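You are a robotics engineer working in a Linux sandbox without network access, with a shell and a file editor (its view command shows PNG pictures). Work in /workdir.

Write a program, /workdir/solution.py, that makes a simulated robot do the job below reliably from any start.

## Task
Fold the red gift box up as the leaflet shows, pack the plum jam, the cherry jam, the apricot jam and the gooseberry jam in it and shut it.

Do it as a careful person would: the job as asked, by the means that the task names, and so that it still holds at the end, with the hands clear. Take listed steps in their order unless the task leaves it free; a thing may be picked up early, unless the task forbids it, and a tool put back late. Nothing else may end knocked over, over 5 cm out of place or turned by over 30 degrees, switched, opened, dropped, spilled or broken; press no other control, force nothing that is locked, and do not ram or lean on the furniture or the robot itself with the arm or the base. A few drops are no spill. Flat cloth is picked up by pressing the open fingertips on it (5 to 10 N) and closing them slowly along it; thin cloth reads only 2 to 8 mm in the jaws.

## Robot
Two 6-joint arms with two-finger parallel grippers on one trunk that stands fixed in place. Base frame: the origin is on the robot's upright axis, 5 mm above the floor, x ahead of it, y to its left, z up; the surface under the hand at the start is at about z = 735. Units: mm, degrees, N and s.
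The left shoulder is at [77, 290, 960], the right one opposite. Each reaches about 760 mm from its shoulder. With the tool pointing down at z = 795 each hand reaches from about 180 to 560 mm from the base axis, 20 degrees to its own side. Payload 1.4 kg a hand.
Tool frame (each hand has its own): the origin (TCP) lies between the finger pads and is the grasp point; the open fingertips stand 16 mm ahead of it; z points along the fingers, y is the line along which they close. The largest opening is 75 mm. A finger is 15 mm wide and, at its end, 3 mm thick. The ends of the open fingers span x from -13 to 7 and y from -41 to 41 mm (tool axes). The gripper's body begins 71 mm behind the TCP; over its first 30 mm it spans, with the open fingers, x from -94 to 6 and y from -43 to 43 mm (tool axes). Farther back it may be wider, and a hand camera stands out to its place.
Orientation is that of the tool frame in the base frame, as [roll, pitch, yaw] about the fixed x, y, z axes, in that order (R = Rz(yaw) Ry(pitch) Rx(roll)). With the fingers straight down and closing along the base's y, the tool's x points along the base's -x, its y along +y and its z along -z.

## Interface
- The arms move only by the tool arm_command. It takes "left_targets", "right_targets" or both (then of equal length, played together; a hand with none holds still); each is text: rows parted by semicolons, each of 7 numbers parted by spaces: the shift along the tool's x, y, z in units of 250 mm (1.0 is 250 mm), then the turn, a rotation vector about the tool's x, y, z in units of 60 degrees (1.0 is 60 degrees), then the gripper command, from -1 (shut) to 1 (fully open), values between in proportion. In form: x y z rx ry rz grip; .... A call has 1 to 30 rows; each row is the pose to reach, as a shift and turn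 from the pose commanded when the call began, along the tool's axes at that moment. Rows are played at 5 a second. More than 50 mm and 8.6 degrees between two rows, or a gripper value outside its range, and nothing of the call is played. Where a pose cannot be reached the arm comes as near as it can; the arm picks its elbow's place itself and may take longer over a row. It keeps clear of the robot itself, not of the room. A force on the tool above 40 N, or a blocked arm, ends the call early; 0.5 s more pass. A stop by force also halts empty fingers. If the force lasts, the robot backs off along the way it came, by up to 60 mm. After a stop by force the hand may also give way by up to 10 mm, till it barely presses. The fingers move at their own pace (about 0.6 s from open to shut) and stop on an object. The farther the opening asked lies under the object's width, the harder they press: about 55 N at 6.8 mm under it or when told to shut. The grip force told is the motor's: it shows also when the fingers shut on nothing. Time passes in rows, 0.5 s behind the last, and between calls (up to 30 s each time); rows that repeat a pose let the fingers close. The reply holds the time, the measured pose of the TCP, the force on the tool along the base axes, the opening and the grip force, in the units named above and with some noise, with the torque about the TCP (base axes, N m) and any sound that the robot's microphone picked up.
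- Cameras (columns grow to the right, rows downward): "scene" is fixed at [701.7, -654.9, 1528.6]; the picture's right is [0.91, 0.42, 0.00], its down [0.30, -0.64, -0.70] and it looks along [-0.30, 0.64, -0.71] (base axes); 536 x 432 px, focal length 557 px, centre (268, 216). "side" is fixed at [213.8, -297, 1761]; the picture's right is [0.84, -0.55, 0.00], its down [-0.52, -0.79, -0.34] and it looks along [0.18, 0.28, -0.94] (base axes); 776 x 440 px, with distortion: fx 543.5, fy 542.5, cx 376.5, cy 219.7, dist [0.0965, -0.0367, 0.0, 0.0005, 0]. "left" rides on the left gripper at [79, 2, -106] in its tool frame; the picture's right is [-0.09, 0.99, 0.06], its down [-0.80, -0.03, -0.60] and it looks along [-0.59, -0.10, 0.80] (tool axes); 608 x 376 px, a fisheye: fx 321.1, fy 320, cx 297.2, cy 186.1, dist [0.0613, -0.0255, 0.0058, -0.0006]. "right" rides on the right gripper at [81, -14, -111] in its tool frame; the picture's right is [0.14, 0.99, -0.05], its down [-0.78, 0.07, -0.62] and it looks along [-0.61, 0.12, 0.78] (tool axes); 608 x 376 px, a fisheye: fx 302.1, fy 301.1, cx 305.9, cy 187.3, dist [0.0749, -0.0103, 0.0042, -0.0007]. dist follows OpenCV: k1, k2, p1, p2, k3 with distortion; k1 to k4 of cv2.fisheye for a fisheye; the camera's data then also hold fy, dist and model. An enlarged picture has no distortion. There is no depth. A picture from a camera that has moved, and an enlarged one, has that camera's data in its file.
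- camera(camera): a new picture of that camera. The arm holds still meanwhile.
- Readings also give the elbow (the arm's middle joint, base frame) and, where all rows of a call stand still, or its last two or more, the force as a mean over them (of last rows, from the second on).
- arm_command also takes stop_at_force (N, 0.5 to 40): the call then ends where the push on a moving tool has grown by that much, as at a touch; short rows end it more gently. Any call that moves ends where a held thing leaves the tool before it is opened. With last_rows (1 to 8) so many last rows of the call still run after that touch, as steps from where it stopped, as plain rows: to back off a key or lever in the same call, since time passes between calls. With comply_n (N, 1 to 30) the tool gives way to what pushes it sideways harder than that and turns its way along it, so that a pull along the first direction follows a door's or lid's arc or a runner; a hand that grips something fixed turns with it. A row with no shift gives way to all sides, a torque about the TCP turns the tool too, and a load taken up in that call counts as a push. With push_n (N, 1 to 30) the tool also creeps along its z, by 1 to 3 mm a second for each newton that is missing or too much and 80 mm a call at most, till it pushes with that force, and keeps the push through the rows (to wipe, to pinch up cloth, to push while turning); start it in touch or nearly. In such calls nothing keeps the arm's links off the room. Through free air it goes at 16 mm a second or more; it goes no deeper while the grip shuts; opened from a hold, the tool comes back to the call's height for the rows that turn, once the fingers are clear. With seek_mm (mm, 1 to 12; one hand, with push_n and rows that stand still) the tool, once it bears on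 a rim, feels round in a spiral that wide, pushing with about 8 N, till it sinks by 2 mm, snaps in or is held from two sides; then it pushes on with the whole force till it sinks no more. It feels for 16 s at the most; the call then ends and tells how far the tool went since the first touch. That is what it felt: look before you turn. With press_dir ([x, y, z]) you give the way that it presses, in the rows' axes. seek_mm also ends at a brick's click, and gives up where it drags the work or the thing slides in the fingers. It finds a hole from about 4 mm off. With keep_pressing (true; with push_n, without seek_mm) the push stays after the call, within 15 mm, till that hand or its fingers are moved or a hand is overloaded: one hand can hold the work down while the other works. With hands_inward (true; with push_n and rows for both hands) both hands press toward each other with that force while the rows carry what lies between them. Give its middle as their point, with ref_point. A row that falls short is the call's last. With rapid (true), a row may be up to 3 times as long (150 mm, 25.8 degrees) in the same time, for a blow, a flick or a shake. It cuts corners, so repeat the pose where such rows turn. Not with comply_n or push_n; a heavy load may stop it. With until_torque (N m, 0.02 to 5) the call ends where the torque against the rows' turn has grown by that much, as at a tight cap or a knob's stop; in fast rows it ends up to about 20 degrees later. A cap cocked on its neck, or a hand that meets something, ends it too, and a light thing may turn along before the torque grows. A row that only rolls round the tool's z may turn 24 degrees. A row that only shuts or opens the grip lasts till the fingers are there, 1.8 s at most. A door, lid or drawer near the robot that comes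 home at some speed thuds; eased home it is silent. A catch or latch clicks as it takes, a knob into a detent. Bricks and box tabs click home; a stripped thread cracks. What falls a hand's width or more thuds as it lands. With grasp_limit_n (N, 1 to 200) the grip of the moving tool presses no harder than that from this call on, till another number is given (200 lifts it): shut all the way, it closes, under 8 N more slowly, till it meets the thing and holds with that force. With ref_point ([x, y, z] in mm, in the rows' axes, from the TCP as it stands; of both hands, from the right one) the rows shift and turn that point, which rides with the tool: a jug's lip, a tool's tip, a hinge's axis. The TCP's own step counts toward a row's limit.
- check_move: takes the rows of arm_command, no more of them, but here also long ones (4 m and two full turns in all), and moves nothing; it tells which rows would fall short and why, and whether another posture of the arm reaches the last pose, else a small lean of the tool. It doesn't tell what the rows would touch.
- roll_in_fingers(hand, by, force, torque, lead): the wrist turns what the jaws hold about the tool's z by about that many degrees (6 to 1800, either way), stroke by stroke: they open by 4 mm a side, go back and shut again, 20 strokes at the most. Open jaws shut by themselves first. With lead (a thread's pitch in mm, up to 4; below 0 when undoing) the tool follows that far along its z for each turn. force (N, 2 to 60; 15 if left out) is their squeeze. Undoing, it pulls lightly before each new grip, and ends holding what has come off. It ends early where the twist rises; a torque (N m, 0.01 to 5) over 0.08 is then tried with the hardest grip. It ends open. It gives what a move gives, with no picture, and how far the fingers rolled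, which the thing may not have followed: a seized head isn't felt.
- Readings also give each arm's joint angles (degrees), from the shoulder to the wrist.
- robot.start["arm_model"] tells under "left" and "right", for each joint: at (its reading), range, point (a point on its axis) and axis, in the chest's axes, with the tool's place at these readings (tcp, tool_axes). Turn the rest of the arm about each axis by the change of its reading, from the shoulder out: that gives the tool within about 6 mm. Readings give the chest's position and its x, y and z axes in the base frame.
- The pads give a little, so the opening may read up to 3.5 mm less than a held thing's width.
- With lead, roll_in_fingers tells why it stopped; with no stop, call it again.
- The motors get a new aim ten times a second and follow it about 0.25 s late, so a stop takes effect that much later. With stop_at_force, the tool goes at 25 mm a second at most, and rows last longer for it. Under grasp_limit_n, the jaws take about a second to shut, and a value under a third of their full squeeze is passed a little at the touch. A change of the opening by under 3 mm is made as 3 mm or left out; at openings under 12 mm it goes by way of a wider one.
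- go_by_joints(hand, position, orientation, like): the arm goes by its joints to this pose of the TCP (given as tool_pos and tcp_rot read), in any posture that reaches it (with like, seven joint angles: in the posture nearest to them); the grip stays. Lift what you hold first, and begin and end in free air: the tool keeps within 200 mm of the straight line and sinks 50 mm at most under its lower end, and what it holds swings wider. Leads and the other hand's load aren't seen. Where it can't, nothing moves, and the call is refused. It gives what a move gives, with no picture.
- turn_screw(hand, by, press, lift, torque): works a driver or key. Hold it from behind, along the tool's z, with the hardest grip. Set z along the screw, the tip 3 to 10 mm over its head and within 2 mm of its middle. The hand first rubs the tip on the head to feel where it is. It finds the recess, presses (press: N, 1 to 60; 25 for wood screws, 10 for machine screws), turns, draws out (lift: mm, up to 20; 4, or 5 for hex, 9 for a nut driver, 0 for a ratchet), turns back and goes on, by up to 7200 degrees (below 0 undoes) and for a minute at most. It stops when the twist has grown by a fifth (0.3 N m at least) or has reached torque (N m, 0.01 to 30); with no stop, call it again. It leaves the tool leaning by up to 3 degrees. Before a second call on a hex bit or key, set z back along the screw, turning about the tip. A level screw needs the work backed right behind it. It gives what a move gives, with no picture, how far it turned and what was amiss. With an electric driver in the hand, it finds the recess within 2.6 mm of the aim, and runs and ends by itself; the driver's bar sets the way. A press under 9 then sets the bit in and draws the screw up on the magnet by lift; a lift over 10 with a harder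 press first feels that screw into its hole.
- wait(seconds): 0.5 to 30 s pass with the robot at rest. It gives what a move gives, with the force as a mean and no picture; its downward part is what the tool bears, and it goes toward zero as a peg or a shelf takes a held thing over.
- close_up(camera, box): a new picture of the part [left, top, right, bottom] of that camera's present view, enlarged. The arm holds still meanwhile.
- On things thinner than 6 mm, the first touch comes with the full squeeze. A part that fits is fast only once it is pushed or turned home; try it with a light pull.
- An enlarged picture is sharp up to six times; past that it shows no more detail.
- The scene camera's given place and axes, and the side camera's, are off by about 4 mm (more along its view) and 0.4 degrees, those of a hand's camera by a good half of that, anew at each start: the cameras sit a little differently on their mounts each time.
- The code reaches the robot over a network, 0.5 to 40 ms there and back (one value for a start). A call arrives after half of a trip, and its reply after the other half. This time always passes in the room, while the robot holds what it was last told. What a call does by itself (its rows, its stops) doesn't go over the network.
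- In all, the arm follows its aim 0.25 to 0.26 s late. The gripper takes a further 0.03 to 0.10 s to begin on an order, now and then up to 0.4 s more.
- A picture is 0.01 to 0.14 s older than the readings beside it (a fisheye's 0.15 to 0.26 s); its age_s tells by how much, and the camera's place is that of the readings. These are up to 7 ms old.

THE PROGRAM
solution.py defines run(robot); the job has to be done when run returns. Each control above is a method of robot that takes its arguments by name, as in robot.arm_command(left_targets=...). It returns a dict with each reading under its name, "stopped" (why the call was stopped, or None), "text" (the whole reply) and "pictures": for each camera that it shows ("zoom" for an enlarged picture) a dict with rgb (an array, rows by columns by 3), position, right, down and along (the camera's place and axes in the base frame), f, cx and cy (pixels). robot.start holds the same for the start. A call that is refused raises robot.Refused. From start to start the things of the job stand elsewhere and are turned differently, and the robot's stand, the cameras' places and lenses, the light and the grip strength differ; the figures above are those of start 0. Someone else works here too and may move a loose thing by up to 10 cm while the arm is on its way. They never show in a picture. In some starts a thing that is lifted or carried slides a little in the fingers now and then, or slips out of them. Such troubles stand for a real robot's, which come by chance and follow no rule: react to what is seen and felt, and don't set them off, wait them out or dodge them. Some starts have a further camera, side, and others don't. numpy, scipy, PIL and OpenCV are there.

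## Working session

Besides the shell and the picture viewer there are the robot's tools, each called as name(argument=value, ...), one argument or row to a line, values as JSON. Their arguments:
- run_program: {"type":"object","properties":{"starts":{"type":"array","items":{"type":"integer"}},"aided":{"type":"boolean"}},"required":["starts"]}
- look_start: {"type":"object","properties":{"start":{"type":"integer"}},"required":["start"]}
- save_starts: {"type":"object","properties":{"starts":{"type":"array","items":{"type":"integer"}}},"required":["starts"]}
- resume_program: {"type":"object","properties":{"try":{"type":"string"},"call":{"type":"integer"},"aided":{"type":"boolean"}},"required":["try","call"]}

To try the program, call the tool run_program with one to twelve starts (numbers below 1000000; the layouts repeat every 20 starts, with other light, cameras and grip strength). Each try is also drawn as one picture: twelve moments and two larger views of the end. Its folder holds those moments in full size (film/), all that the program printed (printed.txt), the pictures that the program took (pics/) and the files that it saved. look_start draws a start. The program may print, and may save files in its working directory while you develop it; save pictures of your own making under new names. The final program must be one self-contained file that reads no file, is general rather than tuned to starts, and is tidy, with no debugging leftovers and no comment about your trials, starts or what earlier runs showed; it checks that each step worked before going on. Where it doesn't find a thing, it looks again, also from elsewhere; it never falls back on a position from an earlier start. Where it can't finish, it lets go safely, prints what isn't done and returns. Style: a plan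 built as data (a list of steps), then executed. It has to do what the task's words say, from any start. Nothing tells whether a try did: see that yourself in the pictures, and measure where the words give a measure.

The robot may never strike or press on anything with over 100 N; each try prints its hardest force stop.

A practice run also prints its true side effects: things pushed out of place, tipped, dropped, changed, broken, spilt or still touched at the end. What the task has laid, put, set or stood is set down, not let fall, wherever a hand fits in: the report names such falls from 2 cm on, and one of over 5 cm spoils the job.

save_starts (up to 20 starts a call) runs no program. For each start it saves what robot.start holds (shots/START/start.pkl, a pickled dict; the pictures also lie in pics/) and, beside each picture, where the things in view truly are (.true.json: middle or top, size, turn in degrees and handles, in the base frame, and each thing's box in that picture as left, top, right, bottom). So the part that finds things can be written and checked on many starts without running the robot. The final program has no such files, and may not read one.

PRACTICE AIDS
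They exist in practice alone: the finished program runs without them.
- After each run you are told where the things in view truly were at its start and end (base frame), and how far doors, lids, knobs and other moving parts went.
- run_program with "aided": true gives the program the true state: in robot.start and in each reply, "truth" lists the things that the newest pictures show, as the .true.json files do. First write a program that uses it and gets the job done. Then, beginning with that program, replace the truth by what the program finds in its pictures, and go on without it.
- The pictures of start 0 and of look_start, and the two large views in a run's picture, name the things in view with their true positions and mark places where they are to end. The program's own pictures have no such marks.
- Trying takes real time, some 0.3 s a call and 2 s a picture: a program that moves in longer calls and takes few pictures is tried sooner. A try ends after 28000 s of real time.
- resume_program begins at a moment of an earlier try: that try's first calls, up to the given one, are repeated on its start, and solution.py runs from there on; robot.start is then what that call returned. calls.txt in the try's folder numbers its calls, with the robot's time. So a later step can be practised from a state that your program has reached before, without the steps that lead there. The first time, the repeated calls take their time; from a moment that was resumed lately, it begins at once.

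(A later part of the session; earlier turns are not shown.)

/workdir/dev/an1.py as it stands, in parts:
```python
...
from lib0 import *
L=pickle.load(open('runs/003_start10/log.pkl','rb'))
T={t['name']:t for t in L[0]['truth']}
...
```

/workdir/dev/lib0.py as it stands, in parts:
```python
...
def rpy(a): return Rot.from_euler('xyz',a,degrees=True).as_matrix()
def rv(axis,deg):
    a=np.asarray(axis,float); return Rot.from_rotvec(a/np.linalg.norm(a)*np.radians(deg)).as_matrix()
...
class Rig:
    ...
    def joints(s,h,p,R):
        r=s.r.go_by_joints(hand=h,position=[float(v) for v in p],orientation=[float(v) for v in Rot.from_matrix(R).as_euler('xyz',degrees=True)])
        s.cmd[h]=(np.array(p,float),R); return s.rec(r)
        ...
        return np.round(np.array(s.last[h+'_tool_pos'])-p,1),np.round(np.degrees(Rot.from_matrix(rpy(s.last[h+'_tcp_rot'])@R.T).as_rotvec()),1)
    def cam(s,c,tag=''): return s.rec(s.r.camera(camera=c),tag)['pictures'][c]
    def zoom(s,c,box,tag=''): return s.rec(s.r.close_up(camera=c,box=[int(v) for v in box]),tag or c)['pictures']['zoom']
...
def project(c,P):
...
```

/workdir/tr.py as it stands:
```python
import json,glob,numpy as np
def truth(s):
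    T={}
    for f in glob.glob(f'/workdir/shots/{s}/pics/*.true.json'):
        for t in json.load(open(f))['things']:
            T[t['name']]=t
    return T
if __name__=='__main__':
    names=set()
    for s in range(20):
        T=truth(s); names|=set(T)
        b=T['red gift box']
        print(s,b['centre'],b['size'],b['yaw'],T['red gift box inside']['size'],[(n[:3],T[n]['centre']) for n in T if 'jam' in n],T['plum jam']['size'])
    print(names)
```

View /workdir/m.png

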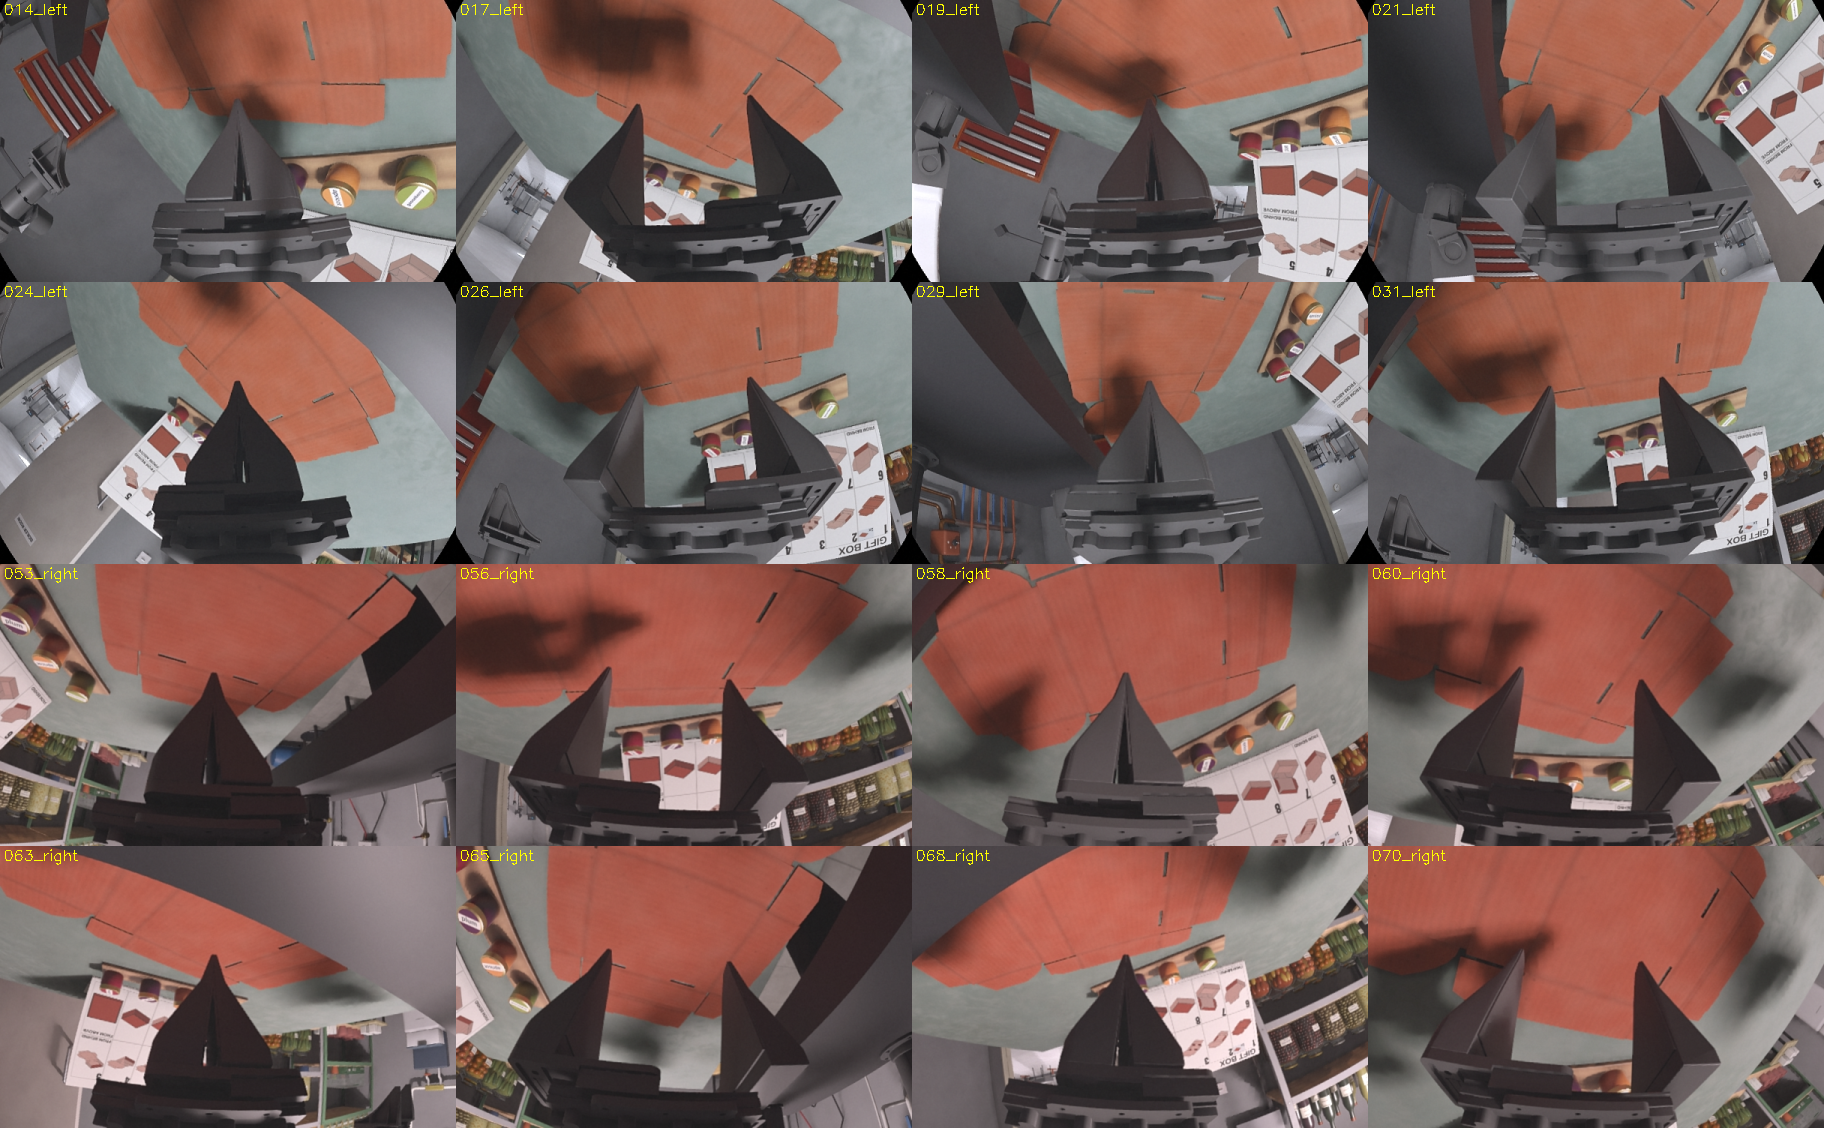

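```bash
cd /workdir; cat > dev/an2.py <<'E'
import pickle,sys; sys.path.insert(0,'dev'); sys.path.insert(0,'.')
from lib0 import *
from tr import truth
from scipy.optimize import least_squares
# average geometry from the rounded truths
Ts=[truth(s) for s in range(20)]
keys=sorted({(n,k) for T in Ts for n,t in T.items() if n.startswith('red gift box ') for k in('centre','pivot','handles') if k in t})
def get(t,k): return np.array(t[k][0] if k=='handles' else t[k])[:2]
def res(x):
    G=x[60:].reshape(-1,2); r=[]
    for s,T in enumerate(Ts):
        cx,cy,a=x[3*s:3*s+3]; R=rv([0,0,1],a)[:2,:2]
        r+=list(np.array([cx,cy])-get(T['red gift box'],'centre'))
        for i,(n,k) in enumerate(keys):
            if n in T: r+=list(R@G[i]+[cx,cy]-get(T[n],k))
    r.append(100*G[keys.index(('red gift box lid flap','centre'))][0])
    return np.array(r)
x0=np.concatenate([[*T['red gift box']['centre'][:2],T['red gift box']['yaw']%360-180] for T in Ts]+[np.zeros(2*len(keys))])
x=least_squares(res,x0).x
for k,g in zip(keys,x[60:].reshape(-1,2)): print(k[0][13:],k[1],g.round(1),end=' | ')
print(x[30:33])
L=pickle.load(open('runs/003_start10/log.pkl','rb'))
cx,cy,a=x[30:33]; Rb=rv([0,0,1],a)
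S=3.4
v,u=np.meshgrid(np.arange(-330,200,1/S),np.arange(-155,155,1/S))
P=np.stack([u,v,0*u],-1).reshape(-1,3)@Rb.T+[cx,cy,748.5]
out=np.zeros(u.shape+(3,),np.uint8)
for i in (9,10,11,12):
    c=L[i]['pictures']['zoom']; q=project(c,P).reshape(u.shape+(2,)).astype(np.float32)
    im=cv2.remap(c['rgb'],q[...,0],q[...,1],cv2.INTER_CUBIC); H,W=c['rgb'].shape[:2]
    m=(q[...,0]>2)&(q[...,0]<W-3)&(q[...,1]>2)&(q[...,1]<H-3); out[m]=im[m]
print(c['position'])
for t in range(-320,200,20): cv2.putText(out,str(t),(int((t+330)*S),12),0,.4,(255,255,0)); cv2.line(out,(int((t+330)*S),0),(int((t+330)*S),20),(255,255,0))
cv2.imwrite('m.png',out[:,:,::-1])
E
python3 dev/an2.py
```

```text
back wall centre [-1.000e-01 -1.024e+02] | back wall pivot [ -0.  -76.7] | front wall centre [1.000e-01 1.021e+02] | front wall pivot [-0.  76.5] | inner wall centre [-1.000e-01  1.594e+02] | inner wall handles [1.000e-01 1.765e+02] | inner wall pivot [1.000e-01 1.342e+02] | left back ear centre [ 117.1 -101.9] | left back ear handles [ 106.8 -123.7] | left back ear pivot [117.8 -73.2] | left front ear centre [117.2 102.3] | left front ear handles [106.8 125.3] | left front ear pivot [117.7  73. ] | left lid wing centre [ 106.6 -202.4] | left lid wing handles [ 121.9 -214.4] | left lid wing pivot [  87.1 -199.5] | left side centre [117.2  -0.2] | left side pivot [91.3 -0.2] | lid centre [-1.000e-01 -1.994e+02] | lid pivot [-1.000e-01 -1.278e+02] | lid flap centre [   0.  -291.8] | lid flap handles [ 2.000e-01 -3.057e+02] | lid flap pivot [ 1.000e-01 -2.707e+02] | right back ear centre [-117.  -101.7] | right back ear handles [-112.8 -123.9] | right back ear pivot [-117.8  -73.3] | right front ear centre [-117.1  102.5] | right front ear handles [-112.7  125.1] | right front ear pivot [-117.8   73.2] |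 right lid wing centre [-106.4 -202.5] | right lid wing handles [-122.1 -214.6] | right lid wing pivot [ -87.  -199.4] | right side centre [-1.172e+02 -1.000e-01] | right side pivot [-91.5  -0. ] | wall top centre [ -0. 131.] | wall top pivot [  0.2 127.6] | [323.24910486 -48.90071586 -14.36843547]
[ 100.2   59.1 1728.4]
```

View /workdir/m.png

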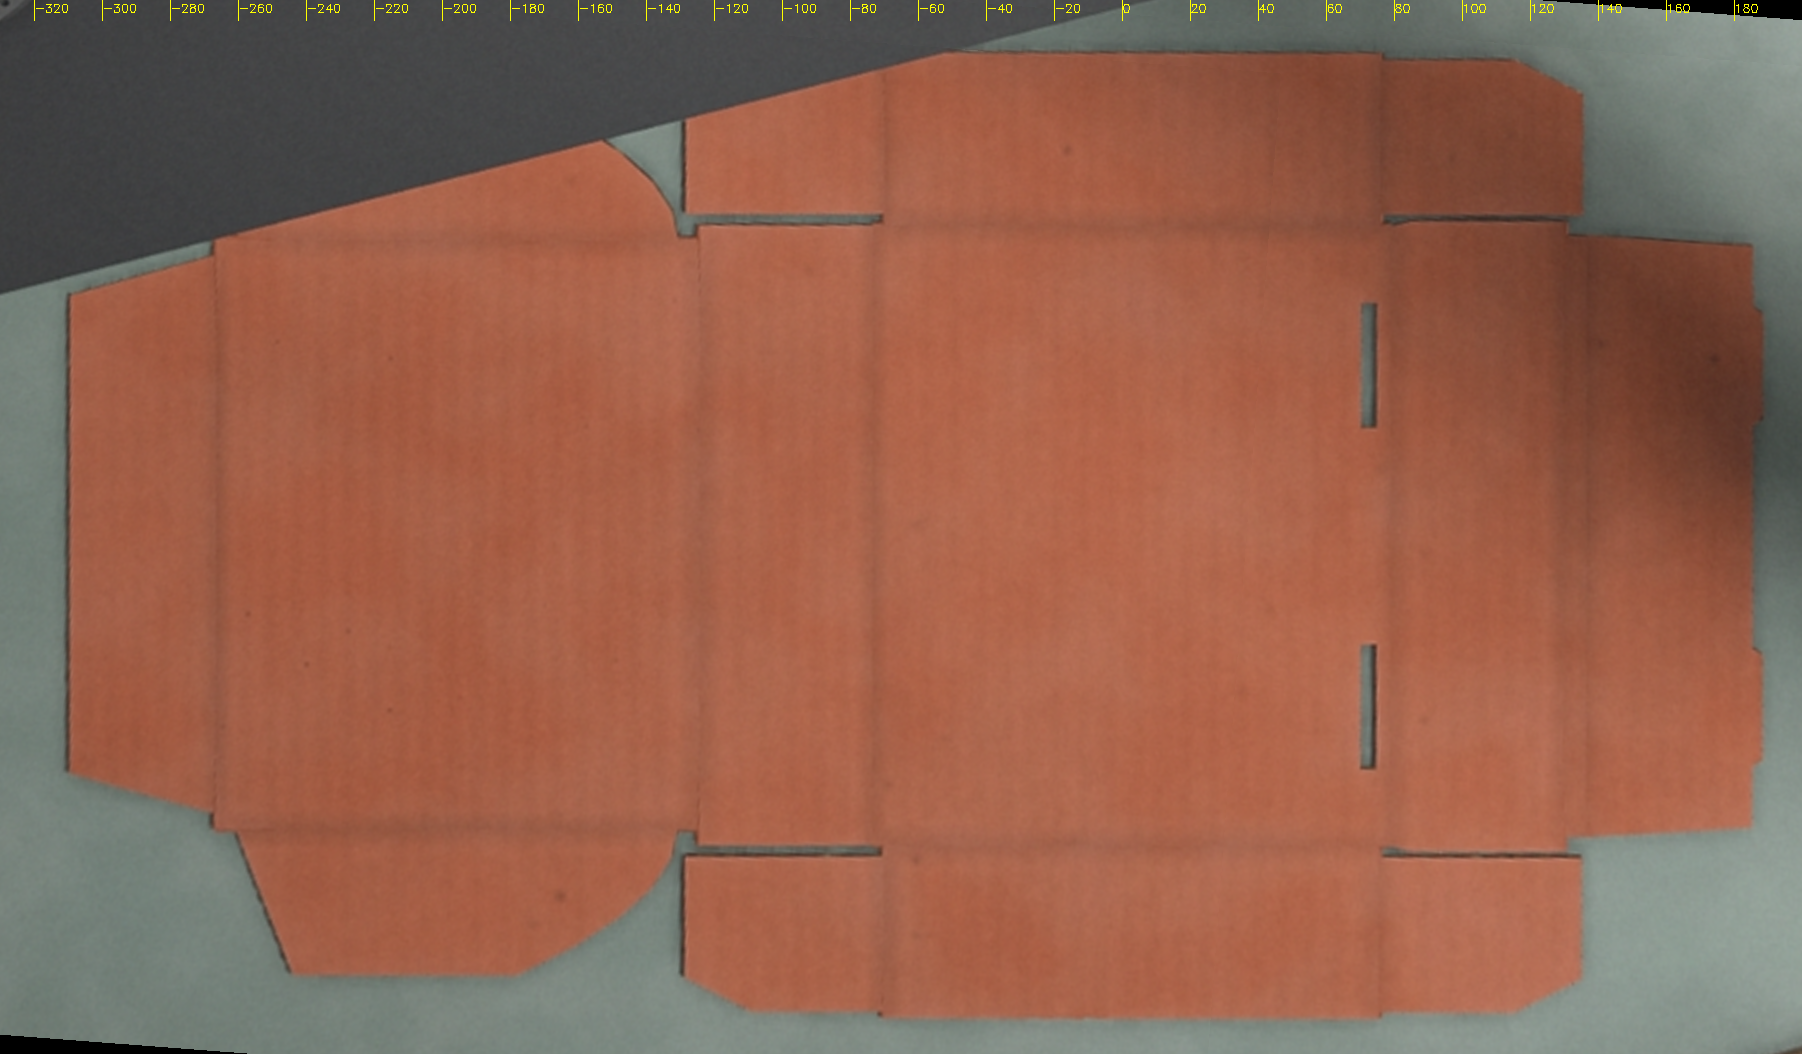

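save_starts(
  starts=[20,41,62,83,104,125,146,167,188,209,230,251,272,293,314,335,356,377,398,419],
)

```text
shots/20: start.pkl, pics/000_scene.true.json, pics/000_right.true.json, pics/000_left.true.json, pics/000_side.true.json
shots/41: start.pkl, pics/000_scene.true.json, pics/000_right.true.json, pics/000_left.true.json, pics/000_side.true.json
shots/62: start.pkl, pics/000_scene.true.json, pics/000_right.true.json, pics/000_left.true.json, pics/000_side.true.json
shots/83: start.pkl, pics/000_scene.true.json, pics/000_right.true.json, pics/000_left.true.json, pics/000_side.true.json
shots/104: start.pkl, pics/000_scene.true.json, pics/000_right.true.json, pics/000_left.true.json, pics/000_side.true.json
shots/125: start.pkl, pics/000_scene.true.json, pics/000_right.true.json, pics/000_left.true.json, pics/000_side.true.json
shots/146: start.pkl, pics/000_scene.true.json, pics/000_right.true.json, pics/000_left.true.json, pics/000_side.true.json
shots/167: start.pkl, pics/000_scene.true.json, pics/000_right.true.json, pics/000_left.true.json, pics/000_side.true.json
shots/188: start.pkl, pics/000_scene.true.json, pics/000_right.true.json, pics/000_left.true.json, pics/000_side.true.json
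shots/209: start.pkl, pics/000_scene.true.json, pics/000_right.true.json, pics/000_left.true.json, pics/000_side.true.json
shots/230: start.pkl, pics/000_scene.true.json, pics/000_right.true.json, pics/000_left.true.json, pics/000_side.true.json
shots/251: start.pkl, pics/000_scene.true.json, pics/000_right.true.json, pics/000_left.true.json, pics/000_side.true.json
shots/272: start.pkl, pics/000_scene.true.json, pics/000_right.true.json, pics/000_left.true.json, pics/000_side.true.json
shots/293: start.pkl, pics/000_scene.true.json, pics/000_right.true.json, pics/000_left.true.json, pics/000_side.true.json
shots/314: start.pkl, pics/000_scene.true.json, pics/000_right.true.json, pics/000_left.true.json, pics/000_side.true.json
shots/335: start.pkl, pics/000_scene.true.json, pics/000_right.true.json, pics/000_left.true.json, pics/000_side.true.json
shots/356: start.pkl, pics/000_scene.true.json, pics/000_right.true.json, pics/000_left.true.json, pics/000_side.true.json
shots/377: start.pkl, pics/000_scene.true.json, pics/000_right.true.json, pics/000_left.true.json, pics/000_side.true.json
shots/398: start.pkl, pics/000_scene.true.json, pics/000_right.true.json, pics/000_left.true.json, pics/000_side.true.json
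shots/419: start.pkl, pics/000_scene.true.json, pics/000_right.true.json, pics/000_left.true.json, pics/000_side.true.json
```

```bash
cd /workdir; cat > dev/an3.py <<'E'
import pickle,sys; sys.path.insert(0,'.')
from tr import truth
for s in range(20):
  k=20+21*s
  T=truth(k); b=T['red gift box']; d=pickle.load(open(f'shots/{k}/start.pkl','rb')); b0=truth(s)['red gift box']
  print(k,[int(v) for v in b0['centre']],b0['yaw'],[int(v) for v in b['centre']],b['size'][:2],b['yaw'],[[int(v) for v in T[n]['centre'][:2]] for n in T if 'jam' in n],T['plum jam']['size'][1:],len(d['pictures']),d['pictures']['scene']['position'].round())
E
python3 dev/an3.py
```

```text
20 [324, 86, 736] 172.0 [324, 86, 736] [183.0, 153.0] 172.0 [[549, 5], [508, -134], [525, -67], [574, 80]] [46.0, 38.0] 4 [ 303. -691. 1576.]
41 [309, -135, 738] -174.0 [309, -135, 738] [183.0, 153.0] -174.0 [[514, -102], [527, -22], [500, -177], [527, 50]] [43.0, 38.0] 4 [ 253. -863. 1370.]
62 [430, -27, 746] 171.0 [430, -27, 746] [183.0, 153.0] 171.0 [[665, 123], [643, 38], [658, -33], [662, -140]] [41.0, 43.0] 4 [ 427.  862. 1369.]
83 [318, -25, 735] -178.0 [318, -25, 735] [183.0, 153.0] -178.0 [[503, -66], [516, -2], [513, -160], [510, 77]] [43.0, 38.0] 4 [ 858. -351. 1532.]
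104 [304, 98, 734] 158.0 [304, 98, 734] [183.0, 153.0] 158.0 [[554, -39], [523, -123], [557, 64], [544, 160]] [43.0, 43.0] 4 [ 245.  707. 1370.]
125 [335, -51, 740] -171.0 [335, -51, 740] [183.0, 153.0] -171.0 [[555, -185], [538, -4], [529, 65], [531, -124], [542, -62]] [42.0, 37.0] 4 [-228.  431. 1515.]
146 [398, -44, 736] -175.0 [398, -44, 736] [183.0, 153.0] -175.0 [[649, -51], [618, -156], [601, -302], [616, -222]] [45.0, 40.0] 4 [ 264.  850. 1590.]
167 [341, 108, 750] 157.0 [341, 108, 750] [183.0, 153.0] 157.0 [[568, 149], [556, -110], [545, 11], [556, 64]] [41.0, 42.0] 4 [1063.  110. 1394.]
188 [399, -92, 742] 175.0 [399, -92, 742] [183.0, 153.0] 175.0 [[629, -99], [613, -22], [638, 81], [634, -171]] [44.0, 39.0] 4 [ 251. -787. 1388.]
209 [355, -14, 748] 133.0 [355, -14, 748] [183.0, 153.0] 133.0 [[538, -191], [535, -124], [494, -259], [559, -54], [536, -163]] [44.0, 42.0] 4 [ 192.  620. 1423.]
230 [323, -49, 747] 166.0 [323, -49, 747] [183.0, 153.0] 166.0 [[550, -83], [560, -159], [551, -11], [545, 73]] [41.0, 37.0] 4 [ 370.  564. 1475.]
251 [284, -33, 735] -166.0 [284, -33, 735] [183.0, 153.0] -166.0 [[500, -18], [505, -108], [508, 47], [491, 129]] [44.0, 42.0] 4 [ 936. -144. 1443.]
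272 [312, -80, 744] 164.0 [312, -80, 744] [183.0, 153.0] 164.0 [[515, 226], [502, 5], [504, -70], [518, 103]] [44.0, 39.0] 4 [  81. -708. 1468.]
293 [421, -75, 748] 154.0 [421, -75, 748] [183.0, 153.0] 154.0 [[645, -130], [621, -183], [591, -260], [670, -44]] [42.0, 41.0] 4 [ 601.  585. 1347.]
314 [258, 101, 735] 176.0 [258, 101, 735] [183.0, 153.0] 176.0 [[521, 6], [492, 224], [514, 139], [504, 81]] [41.0, 41.0] 4 [ 920.   86. 1466.]
335 [425, 3, 733] 177.0 [425, 3, 733] [183.0, 153.0] 177.0 [[651, -5], [626, -93], [653, 79], [634, -163]] [43.0, 42.0] 4 [ 372.  534. 1445.]
356 [386, -31, 736] 179.0 [386, -31, 736] [183.0, 153.0] 179.0 [[597, -182], [645, -10], [617, -100], [566, -290]] [41.0, 41.0] 4 [ 432.  527. 1477.]
377 [267, -5, 747] 175.0 [267, -5, 747] [183.0, 153.0] 175.0 [[469, -108], [484, -193], [485, -245], [509, -343]] [40.0, 42.0] 4 [ 149.  608. 1310.]
398 [394, 39, 735] 173.0 [394, 39, 735] [183.0, 153.0] 173.0 [[569, -99], [554, -194], [562, -36], [588, 46]] [45.0, 41.0] 4 [ 312.  569. 1526.]
419 [297, -62, 746] -179.0 [297, -62, 746] [183.0, 153.0] -179.0 [[498, -173], [522, -250], [538, -32], [518, -101]] [41.0, 41.0] 4 [ 872.  279. 1352.]
```

```bash
cd /workdir; cat > dev/vis0.py <<'E'
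from lib0 import *
from scipy.optimize import least_squares
from scipy.ndimage import map_coordinates
HALF=[[(0,183.8),(33,183.8)],[(35,186.7),(65,186.7)],[(67,183.8),(86,183.8),(89,136)],[(96,133),(131.5,133),(141,114),(141,75)],[(142.8,74),(142.8,-74)],[(141,-75),(141,-113.5),(130.5,-132.3),(100,-132.3)],[(98,-138),(104,-141.5),(112,-150),(118.5,-160),(129.7,-181.5),(129.7,-248.7),(88,-264.8)],[(82.3,-271.3),(70.5,-314.3),(0,-314.3)]]
def outline(step=4):
    P=[];N=[]
    for ch in HALF:
        for a,b in zip(ch,ch[1:]):
            a=np.array(a,float);b=np.array(b,float);l=np.linalg.norm(b-a);n=max(1,int(l/step));d=(b-a)/l
            for t in (np.arange(n)+.5)/n:
                p=a+t*(b-a)
                for s in(1,-1): P.append([s*p[0],p[1],1.5]);N.append([-s*d[1],d[0],0])
    return np.array(P),np.array(N)
def redness(rgb):
    f=cv2.GaussianBlur(rgb.astype(np.float32),(0,0),.7)
    return (f[...,0]-f[...,1])/(f[...,0]+f[...,1]+20)
def edges(c,red,P,N,rng):
    q=project(c,P); T=np.cross(N,[0,0,1]); t=project(c,P+T)-q; t/=np.linalg.norm(t,axis=1)[:,None]; n=np.stack([t[:,1],-t[:,0]],1)
    n*=np.sign(((project(c,P+N)-q)*n).sum(1))[:,None]
    s=np.arange(-rng-4,rng+4.1,.5); X=q[:,None]+s[None,:,None]*n[:,None]
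    v=map_coordinates(red,[X[...,1],X[...,0]],order=1,cval=np.nan)
    g=v[:,6:-10]-v[:,10:-6]; ok=(v[:,:-16]>.15)&(v[:,16:]<0.0); g=np.where(ok,g,0); g=np.nan_to_num(g)
    k=g.argmax(1); good=g.max(1)>.08
    return good,q+s[8:-8][k][:,None]*n,n
def moved(c,x):
    R=Rot.from_rotvec(x[3:]).as_matrix(); d=dict(c); d['position']=c['position']+x[:3]
    for k in('right','down','along'): d[k]=R@c[k]
    return d
def fitcam(c,P0,N,rngs=(40,25,12,6,4,3),sp=30,sr=.2):
    red=redness(c['rgb']); x=np.zeros(6)
    for rng in rngs:
        cc=moved(c,x); P=P0.copy(); 
        g,q,n=edges(cc,red,P,N,rng)
        f=lambda x:np.concatenate([((project(moved(c,x),P[g])-q[g])*n[g]).sum(1),x[:3]/sp*(10 if rng>20 else 1),x[3:]/sr])
        o=least_squares(f,x,loss='cauchy',f_scale=max(.7,rng/5),x_scale=[1,1,1,.005,.005,.005]); x=o.x
    return x,g,q,n,o
E
cat > dev/an4.py <<'E'
import pickle,sys; sys.path.insert(0,'dev')
from vis0 import *
np.set_printoptions(suppress=True,precision=1,linewidth=200)
L=pickle.load(open('runs/003_start10/log.pkl','rb'))
P,N=outline(); Rb=rv([0,0,1],-14.368); P=P@Rb.T+[323.25,-48.9,747]; N=N@Rb.T
ims=[];D=[]
for d in L[1:]:
  for h in('left','right'):
    if h in d['pictures']:
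        c=d['pictures'][h]; x,g,q,n,o=fitcam(c,P,N)
        p=np.array(d[h+'_tool_pos']); R=Rot.from_rotvec(x[3:]).as_matrix()
        e=c['position']+x[:3]+R@(p-c['position'])-p
        Rt=rpy(d[h+'_tcp_rot'])
        print(h,g.sum(),round(np.median(abs(o.fun[:-6])),2),'tcp',e,'rot',np.degrees(x[3:]),'tool:',Rt.T@e,Rt.T@np.degrees(x[3:]),np.array(d[h+'_joint angles']).round())
        im=c['rgb'][:,:,::-1].copy()
        for a,b in zip(project(moved(c,x),P),g): cv2.circle(im,tuple(np.round(a).astype(int)),1,(0,255,0) if b else (255,0,0),-1)
        ims.append(im); D.append((h,d,P[g],q[g],n[g],x))
pickle.dump(D,open('/tmp/D.pkl','wb'))
cv2.imwrite('m.png',np.vstack([np.hstack(ims[0:3]),np.hstack(ims[17:20])]))
E
python3 dev/an4.py
```

```text
Traceback (most recent call last):
  File "/workdir/dev/an4.py", line 11, in <module>
    p=np.array(d[h+'_tool_pos']); R=Rot.from_rotvec(x[3:]).as_matrix()
               ~^^^^^^^^^^^^^^^
KeyError: 'left_tool_pos'
```

View /workdir/m.png

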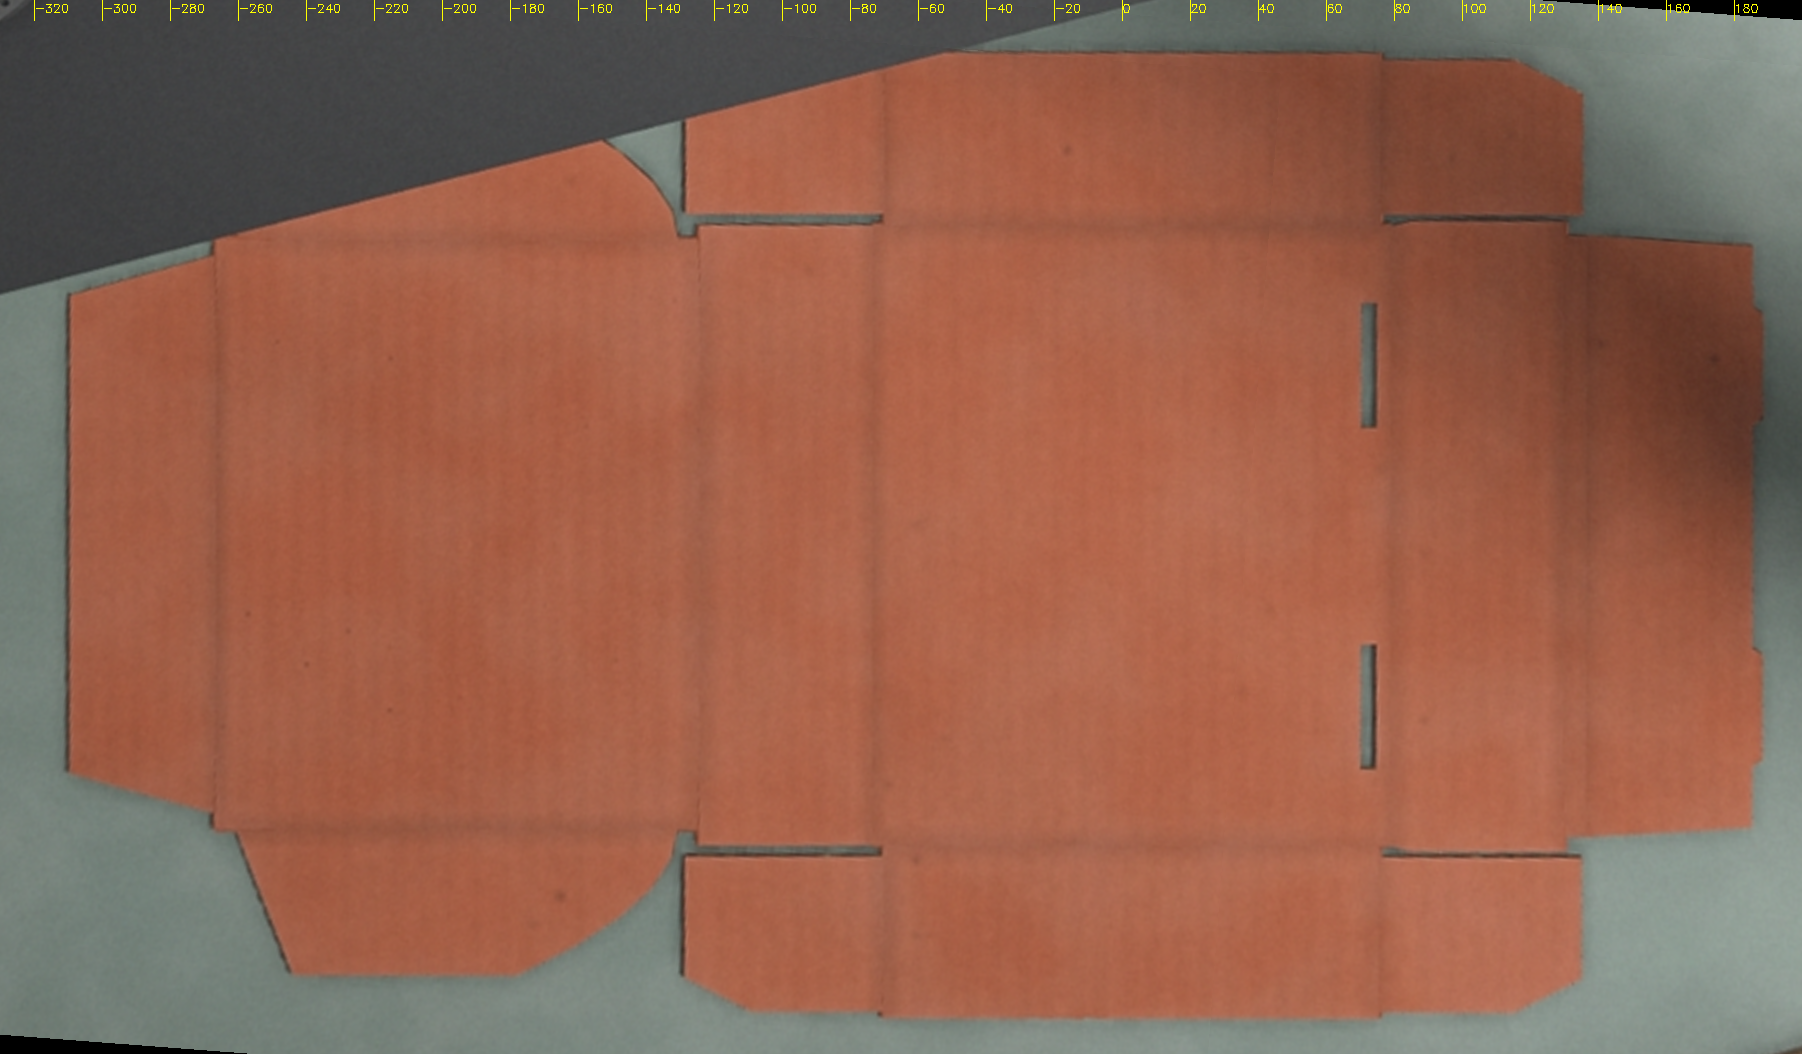

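```bash
cd /workdir; sed -i 's/^for d in L\[1:\]:/for d0,d in zip(L,L[1:]):\n  d={**d0,**d}/' dev/an4.py; python3 dev/an4.py
```

```text
left 170 0.03 tcp [ 1.8 -6.4 -4.2] rot [-1.3 -5.4 -0.5] tool: [-4.9 -1.3  6. ] [-1.6 -4.   3.5] [30. 60.  0. 51. 72. 53. -0.]
left 206 0.01 tcp [ -6.4 -12.9   5.2] rot [-2.1 -2.7 -2.4] tool: [  9.  -12.   -3.1] [ 2.9 -1.4  2.5] [ 50.  14.   0. 118.  32.  89.  65.]
left 158 0.0 tcp [ -1.4 -12.    3.4] rot [-1.9 -3.8  0.9] tool: [-8.8 -8.3  3.4] [-1.8 -3.7  1.2] [44. 30.  0. 99. 29. 67. -4.]
left 147 0.03 tcp [ -6.7 -19.5   1.1] rot [-4.  -2.3 -0.8] tool: [-16.3 -12.6  -0.7] [-0.8 -4.6  0.2] [62. 29.  0. 82. 61. 97. -9.]
left 163 0.02 tcp [ -9.1 -10.2   5.8] rot [-1.1 -3.  -1.9] tool: [13.1 -5.8 -3.9] [ 2.6 -0.8  2.5] [ 59.   5.   0. 122.  25.  92.  92.]
left 185 0.02 tcp [ -4.8 -16.5  -0.1] rot [-3.2 -3.5  0.3] tool: [ -3.3 -16.8   0.9] [ 1.3 -4.6 -0.3] [50. 37.  0. 70. 67. 90. 23.]
left 143 0.02 tcp [ -5.6 -10.5   4.5] rot [-1.7 -3.1  1.2] tool: [-11.7  -4.5  -1.7] [-3.5 -1.4 -0.4] [ 53.   5.   0. 118.  37.  86. -39.]
left 188 0.01 tcp [ -3.6 -14.    0.1] rot [-2.4 -3.1 -1.8] tool: [ -0.9 -14.5  -0.5] [ 1.7 -3.7  1.4] [57. 36.  0. 77. 61. 98. 39.]
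left 137 0.01 tcp [-10.6 -10.3   1.8] rot [-2.  -1.7  0.6] tool: [ -9.  -11.1  -4.1] [-1.6 -2.  -1.1] [ 70.  15.   0. 112.  29. 111. -13.]
left 142 0.03 tcp [  2.3 -17.7  -0. ] rot [-3.2 -4.9 -0.2] tool: [-17.5  -3.2   0.3] [-3.7 -4.5  0. ] [ 50.  42.   0.  74.  61.  93. -22.]
left 116 0.01 tcp [ -3.1 -11.7  -1.9] rot [-2.  -3.5 -1.9] tool: [-9.  -8.1  1.8] [-2.2 -3.4  1.9] [ 50.  48.   0.  68.  63.  91. -13.]
left 127 0.02 tcp [-10.1 -13.5  -2.1] rot [-2.2 -1.  -1.2] tool: [ -9.5 -14.   -1.9] [-0.1 -2.6  0.3] [ 67.  46.   0.  72.  51. 111.  -6.]
left 196 0.02 tcp [ -7.5 -11.3   4.2] rot [-1.2 -3.1 -2. ] tool: [11.  -8.3 -3.6] [ 2.7 -1.8  2.2] [ 56.   8.   0. 114.  42.  94.  80.]
left 161 0.02 tcp [-10.2 -10.4   6.9] rot [-1.4 -2.4 -0.3] tool: [  9.7 -10.6  -7.4] [ 2.1 -1.8  0.3] [ 56.   6.   0. 141.   0. 104.  68.]
left 195 0.01 tcp [  2.  -21.6   1. ] rot [-4.2 -5.1 -1. ] tool: [  3.8 -21.4  -0.5] [ 5.5 -3.8  0.8] [54. 43.  0. 75. 58. 93. 69.]
left 196 0.01 tcp [ -2.7 -12.   -1.6] rot [-1.4 -3.   0.7] tool: [  2.4 -11.9   2.5] [ 1.3 -3.1 -0.5] [54. 43.  0. 77. 56. 88. 52.]
right 0 nan tcp [0. 0. 0.] rot [0. 0. 0.] tool: [0. 0. 0.] [0. 0. 0.] [ 34.  12.   0. 122.  30.  72. -48.]
right 35 0.06 tcp [ 2.5  1.3 -1. ] rot [-2.4 -1.4  5.7] tool: [-1.3  1.8  2.1] [-0.6 -1.  -6.3] [ 50.   9.   0. 132.  20. 107.  67.]
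right 43 0.05 tcp [ 3.8 -0.8 -5.8] rot [-0.6 -4.   5.2] tool: [-4.   1.3  5.5] [-1.5 -2.9 -5.8] [ 28.   9.   0. 118.  50.  82.  68.]
right 18 0.15 tcp [ 0.2  3.1 -4.4] rot [-0.4 -2.4  3.6] tool: [-0.3  2.7  4.6] [ 0.4 -2.  -3.8] [39. 27.  0. 99. 50. 86. 38.]
right 23 0.15 tcp [ 0.4  5.3 -4.8] rot [-3.2 -1.4  3.4] tool: [0.9 4.8 5.2] [ 1.1 -0.3 -4.8] [ 55.  -6.   0. 145.  14. 108.  34.]
right 0 nan tcp [0. 0. 0.] rot [0. 0. 0.] tool: [0. 0. 0.] [0. 0. 0.] [ 40.  16.   0. 111.  48.  84. -44.]
right 76 0.05 tcp [-1.4 -1.4 -2.2] rot [-2.7 -1.4  6.3] tool: [ 1.  -2.5  1.1] [-1.2 -0.3 -6.9] [ 62.  -6.   0. 131.  36. 114.  93.]
right 3 0.07 tcp [4.2 7.9 3.2] rot [ 1.8 -1.4  1.5] tool: [-4.   8.4 -2.2] [-1.3 -1.  -2.1] [21. 40.  0. 92. 56. 73. 18.]
right 0 nan tcp [0. 0. 0.] rot [0. 0. 0.] tool: [0. 0. 0.] [0. 0. 0.] [ 22.  31.   0. 108.  34.  61.  -4.]
right 15 0.12 tcp [ 8.7  4.2 -8.5] rot [-1.2 -2.3  4.3] tool: [-6.6  6.5  8.8] [ 0.7 -1.6 -4.7] [ 15.  19.   0. 109.  50.  73.  49.]
right 0 nan tcp [0. 0. 0.] rot [0. 0. 0.] tool: [0. 0. 0.] [0. 0. 0.] [ 25.  21.   0.  96.  62.  74. -48.]
right 29 0.19 tcp [ 0.3  4.  -3.9] rot [-1.9 -3.9  5.2] tool: [0.4 2.3 5.1] [ 0.7 -1.4 -6.6] [ 27. -23.   0. 141.  38.  76.  17.]
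right 15 0.06 tcp [-8.   1.9  0.9] rot [-1.7 -0.7  2.2] tool: [ 0.6  6.7 -4.8] [ 0.4  0.1 -2.8] [ 69.  -1.   0. 142.  18. 117.  -0.]
right 1 0.0 tcp [ 8.7 -1.5  2.6] rot [-0.2 -2.4 -0.7] tool: [-5.4 -5.1 -5.5] [ 1.7 -1.8 -0. ] [33. 50.  0. 68. 68. 66. -9.]
right 4 0.12 tcp [-0.1  4.   2.4] rot [-1.  -0.9  4.3] tool: [ 1.2  4.5 -0.6] [ 1.9  0.4 -4. ] [  9.  35.   0. 102.  51.  66.  18.]
right 52 0.02 tcp [-1.6  2.9 -2.9] rot [ 0.4 -1.7  7.5] tool: [3.2 0.6 2.9] [-1.6 -0.1 -7.5] [ 42.  19.   0. 107.  48.  91.  86.]
numpy/_core/fromnumeric.py:3860: RuntimeWarning: Mean of empty slice.
  return _methods._mean(a, axis=axis, dtype=dtype,
numpy/_core/_methods.py:144: RuntimeWarning: invalid value encountered in scalar divide
  ret = ret.dtype.type(ret / rcount)
```

```bash
cd /workdir; python3 - <<'E'
import re
s=open('dev/vis0.py').read()
s=s.replace("ok=(v[:,:-16]>.15)&(v[:,16:]<0.0)","ok=(v[:,:-16]>.18)&(v[:,16:]<0.05)&(map_coordinates(c['rgb'][...,1],[X[...,1],X[...,0]],order=1)[:,16:]>115)")
open('dev/vis0.py','w').write(s)
E
python3 dev/an4.py | grep right | cut -c1-70
cat > dev/an5.py <<'E'
import pickle,sys; sys.path.insert(0,'dev')
from vis0 import *
np.set_printoptions(suppress=True,precision=2,linewidth=200)
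L=pickle.load(open('runs/003_start10/log.pkl','rb')); D=pickle.load(open('/tmp/D.pkl','rb'))
J=[0,1,3,4,5,6]
def fk(h,q):
    m=L[0]['arm_model'][h]; R=np.eye(3); t=np.array([0,0,960.]); ax=[];pt=[]
    for j,a in zip(J,q):
        w=np.array(m['axis'][j]);p=np.array(m['point'][j]); ax.append(R@w); pt.append(R@p+t)
        Q=rv(w,a-m['at'][j]); t=t+R@(p-Q@p); R=R@Q
    return R@m['tcp']+t,R@np.array(m['tool_axes']).T,np.array(ax),np.array(pt)
for h in('left','right'):
    rows=[];
    for hh,d,P,q,n,x in D:
        if hh!=h or len(P)<70: continue
        c=d['pictures'][h]; qq=np.array(d[h+'_joint angles'])[J]; p,R,ax,pt=fk(h,qq)
        p0=np.array(d[h+'_tool_pos'])
        f=lambda x:((project(moved(c,x),P)-q)*n).sum(1)
        r=f(x); g=abs(r)<1.2
        A=np.stack([(f(x+e*1e-5)-r)/1e-5 for e in np.eye(6)],1)[g]
        rows.append(dict(A=A,x=x,ax=ax,pt=pt,c=c['position'],p=p0,R=R,q=qq,rms=r[g].std(),dfk=p-p0))
    print(h,len(rows),np.mean([r['rms'] for r in rows]),'fk diff',np.abs([r['dfk'] for r in rows]).max(0))
    def basis(r,kind):
        tw=[np.r_[np.cross(a,r['c']-p),a]*np.pi/180 for a,p in zip(r['ax'],r['pt'])]
        B=[t*3 for t in tw]
        if 'g' in kind:
            pt=r['pt']; ms=[(1.2,(pt[1]+pt[2])/2,1),(1.,(pt[2]+pt[3])/2,2),(.45,pt[4],3),(.4,pt[5],4),(.7,r['p']-r['R'][:,2]*100,5)]
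            for j in range(1,5):
                tau=sum(m*9.8*r['ax'][j]@np.cross(c-pt[j],[0,0,-1])/1000 for m,c,k in ms if k>=j)
                B.append(tw[j]*tau*(.3 if j<3 else 1))
                if 'b' in kind and j>=3: B.append(tw[j]*np.tanh(tau/.05)*.3)
        if 's' in kind: B+=[tw[j]*(r['q'][j]-np.mean([z['q'][j] for z in rows]))/57 for j in range(6)]
        if 'm' in kind: B+=[np.r_[r['R'][:,i]*2,0,0,0] for i in range(3)]+[np.r_[0,0,0,r['R'][:,i]*.005] for i in range(3)]
        if 'w' in kind: B+=[np.r_[e*3,0,0,0] for e in np.eye(3)]+[np.r_[np.cross(e,r['c']-r['pt'][0]),e]*.01 for e in np.eye(3)[:2]]
        return np.array(B).T
    for kind in('','m','gm','sm','wm','gbm','gsm','gsbmw'):
        def solve(rs):
            A=np.vstack([r['A']@basis(r,kind) for r in rs]); y=np.concatenate([r['A']@r['x'] for r in rs])
            th=np.linalg.solve(A.T@A+np.eye(A.shape[1])*30,A.T@y); return th,(A@th-y).std()
        th,rms=solve(rows); E=[]
        for r in rows:
            e=r['x']-basis(r,kind)@solve([z for z in rows if z is not r])[0]; E.append(e[:3]+np.cross(e[3:],r['p']-r['c']))
        print(kind,'px',round(rms,2),'loo tcp',np.sqrt((np.array(E)**2).mean(0)),th[:6]*3,th[6:] if len(kind)<4 else '')
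E
python3 dev/an5.py
```

```text
right 88 0.02 tcp [ 1.3  3.8 -1.1] rot [-0.7 -3.4  4.1] tool: [-3.1 -0
right 121 0.01 tcp [ 1.2  0.5 -1.4] rot [-2.4 -1.8  5.9] tool: [-0.3  
right 99 0.05 tcp [ 4.1 -0.4 -5.7] rot [-0.6 -4.   5.3] tool: [-4.1  1
right 59 0.04 tcp [ 3.  -0.3 -5. ] rot [ 0.2 -2.1  4.5] tool: [-2.9 -0
right 121 0.01 tcp [-2.1  2.3 -1.2] rot [-3.2 -1.   3.8] tool: [1.8 2.
right 75 0.05 tcp [ 5.9 10.1 -2.4] rot [ 0.5 -2.8  4.5] tool: [-10.2  
right 170 0.01 tcp [-1.1  2.1 -3.4] rot [-3.1 -1.7  5.8] tool: [3.3 0.
right 60 0.04 tcp [ 8.7  2.8 -9.6] rot [ 1.1 -4.5  4.4] tool: [-10.7  
right 66 0.03 tcp [  7.1  -2.4 -10.1] rot [ 1.1 -2.9  5.4] tool: [-3.6
right 94 0.09 tcp [ 0.7 -0.7 -6.7] rot [ 0.4 -3.5  6.5] tool: [-2.4 -1
right 98 0.02 tcp [ 4.8  6.1 -3.4] rot [ 0.4 -2.6  3.9] tool: [-6.4 -3
right 107 0.04 tcp [-2.7  8.2  6. ] rot [-2.7 -2.7  4.2] tool: [-0.9 1
right 87 0.03 tcp [0.2 0.8 0.4] rot [-1.7 -0.3  3.4] tool: [-0.9  0.1 
right 46 0.02 tcp [ 9.5  6.7 -7.6] rot [ 1.4 -5.4  4.6] tool: [-11.9  
right 100 0.05 tcp [-1.2  1.7 -5. ] rot [ 0.1 -3.6  5.2] tool: [ 0.2 -
right 86 0.04 tcp [-2.1  3.  -3. ] rot [ 0.4 -1.8  7.5] tool: [3.7 0.4
left 15 0.24532373680324968 fk diff [0.51 0.46 0.63]
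 px 4.89 loo tcp [5.66 8.06 5.37] [ 0.65 -2.55  4.86 -6.84  0.11 -1.34] []
m px 4.3 loo tcp [5.18 5.56 3.35] [ 0.61 -0.5   4.17 -7.78 -0.18 -0.76] [ 1.41 -2.   -5.81 -2.56 -1.8   0.62]
gm px 3.99 loo tcp [4.8  4.79 2.13] [ 0.67 -1.01  0.14 -5.93 -0.04 -0.53] [ 0.22  1.    2.07  2.1   3.46 -1.74 -2.65 -1.62 -0.62  0.55]
sm px 4.07 loo tcp [5.72 4.77 2.24] [ 0.6   0.11  2.   -5.77 -0.15 -0.43] [-0.62  0.82  1.03 -0.05 -1.05 -0.39  2.23 -1.74 -4.66 -1.62 -1.64  0.54]
wm px 4.17 loo tcp [5.08 4.1  4.03] [ 0.94 -0.33  3.58 -6.89 -0.49  0.  ] [ 1.92 -1.28 -6.82 -1.58 -2.24  0.38  0.71 -1.04 -1.19  1.08 -1.68]
gbm px 3.98 loo tcp [5.79 5.18 2.2 ] [ 0.7  -0.94  0.16 -5.96 -0.   -0.51] [ 0.22  0.92  2.03  0.41  1.83  0.28  3.61 -1.62 -2.64 -1.5  -0.69  0.51]
gsm px 3.83 loo tcp [5.43 5.12 2.2 ] [ 0.48  2.3  -2.94 -5.62 -0.24 -0.61] [-1.05  2.9   1.49  2.28  0.02  3.86  1.16  0.44  0.17 -0.46  3.45 -1.84 -2.67 -1.81  0.12  0.59]
gsbmw px 3.63 loo tcp [5.44 4.39 2.52] [ 0.92  7.5  -4.13 -5.88 -0.87  0.26] 
right 12 0.2812128349798493 fk diff [0.3  0.33 0.56]
 px 3.42 loo tcp [5.27 3.82 3.01] [ 0.45  1.58 -1.89  0.21  0.16 -5.  ] []
m px 3.02 loo tcp [3.61 5.61 3.22] [ 0.27  1.83 -0.76 -1.34  0.34 -4.9 ] [ 1.3   2.27 -2.78  0.98 -0.74 -0.87]
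gm px 2.54 loo tcp [3.19 4.21 3.62] [ 0.95  0.37  0.91 -0.41  0.76 -4.54] [ 0.05 -1.56  2.07  2.22  1.49  0.68  0.86 -0.07  0.33 -0.36]
sm px 2.29 loo tcp [3.5  3.35 2.95] [ 0.72  0.39 -0.2  -0.91  0.77 -4.8 ] [-1.35 -0.57 -0.47 -2.07 -1.72 -1.19  0.09  0.28 -0.24 -1.2  -0.83 -0.23]
wm px 2.77 loo tcp [3.83 5.41 3.5 ] [-0.15  0.01  1.38 -2.42  0.55 -5.36] [ 1.48  1.35 -3.45 -0.21 -1.73 -0.6   1.13  3.06  1.16 -1.31  1.37]
gbm px 2.11 loo tcp [3.62 4.06 2.97] [ 0.78  1.17 -0.08 -0.8   0.64 -4.78] [-0.07 -0.77  2.57 -2.64 -0.52  2.18  0.9   0.51  0.11 -0.03  0.34 -0.32]
gsm px 2.14 loo tcp [3.54 3.45 2.73] [ 0.62  1.43 -0.08 -1.39  0.51 -4.91] [-0.59 -0.25  1.24  2.69 -1.3   0.25 -1.39 -1.77 -0.34 -1.2   1.13 -0.12 -0.   -1.    0.46 -0.12]
gsbmw px 1.76 loo tcp [3.35 3.37 2.9 ] [ 0.82  0.75 -1.22 -1.55  0.24 -4.72] 
```

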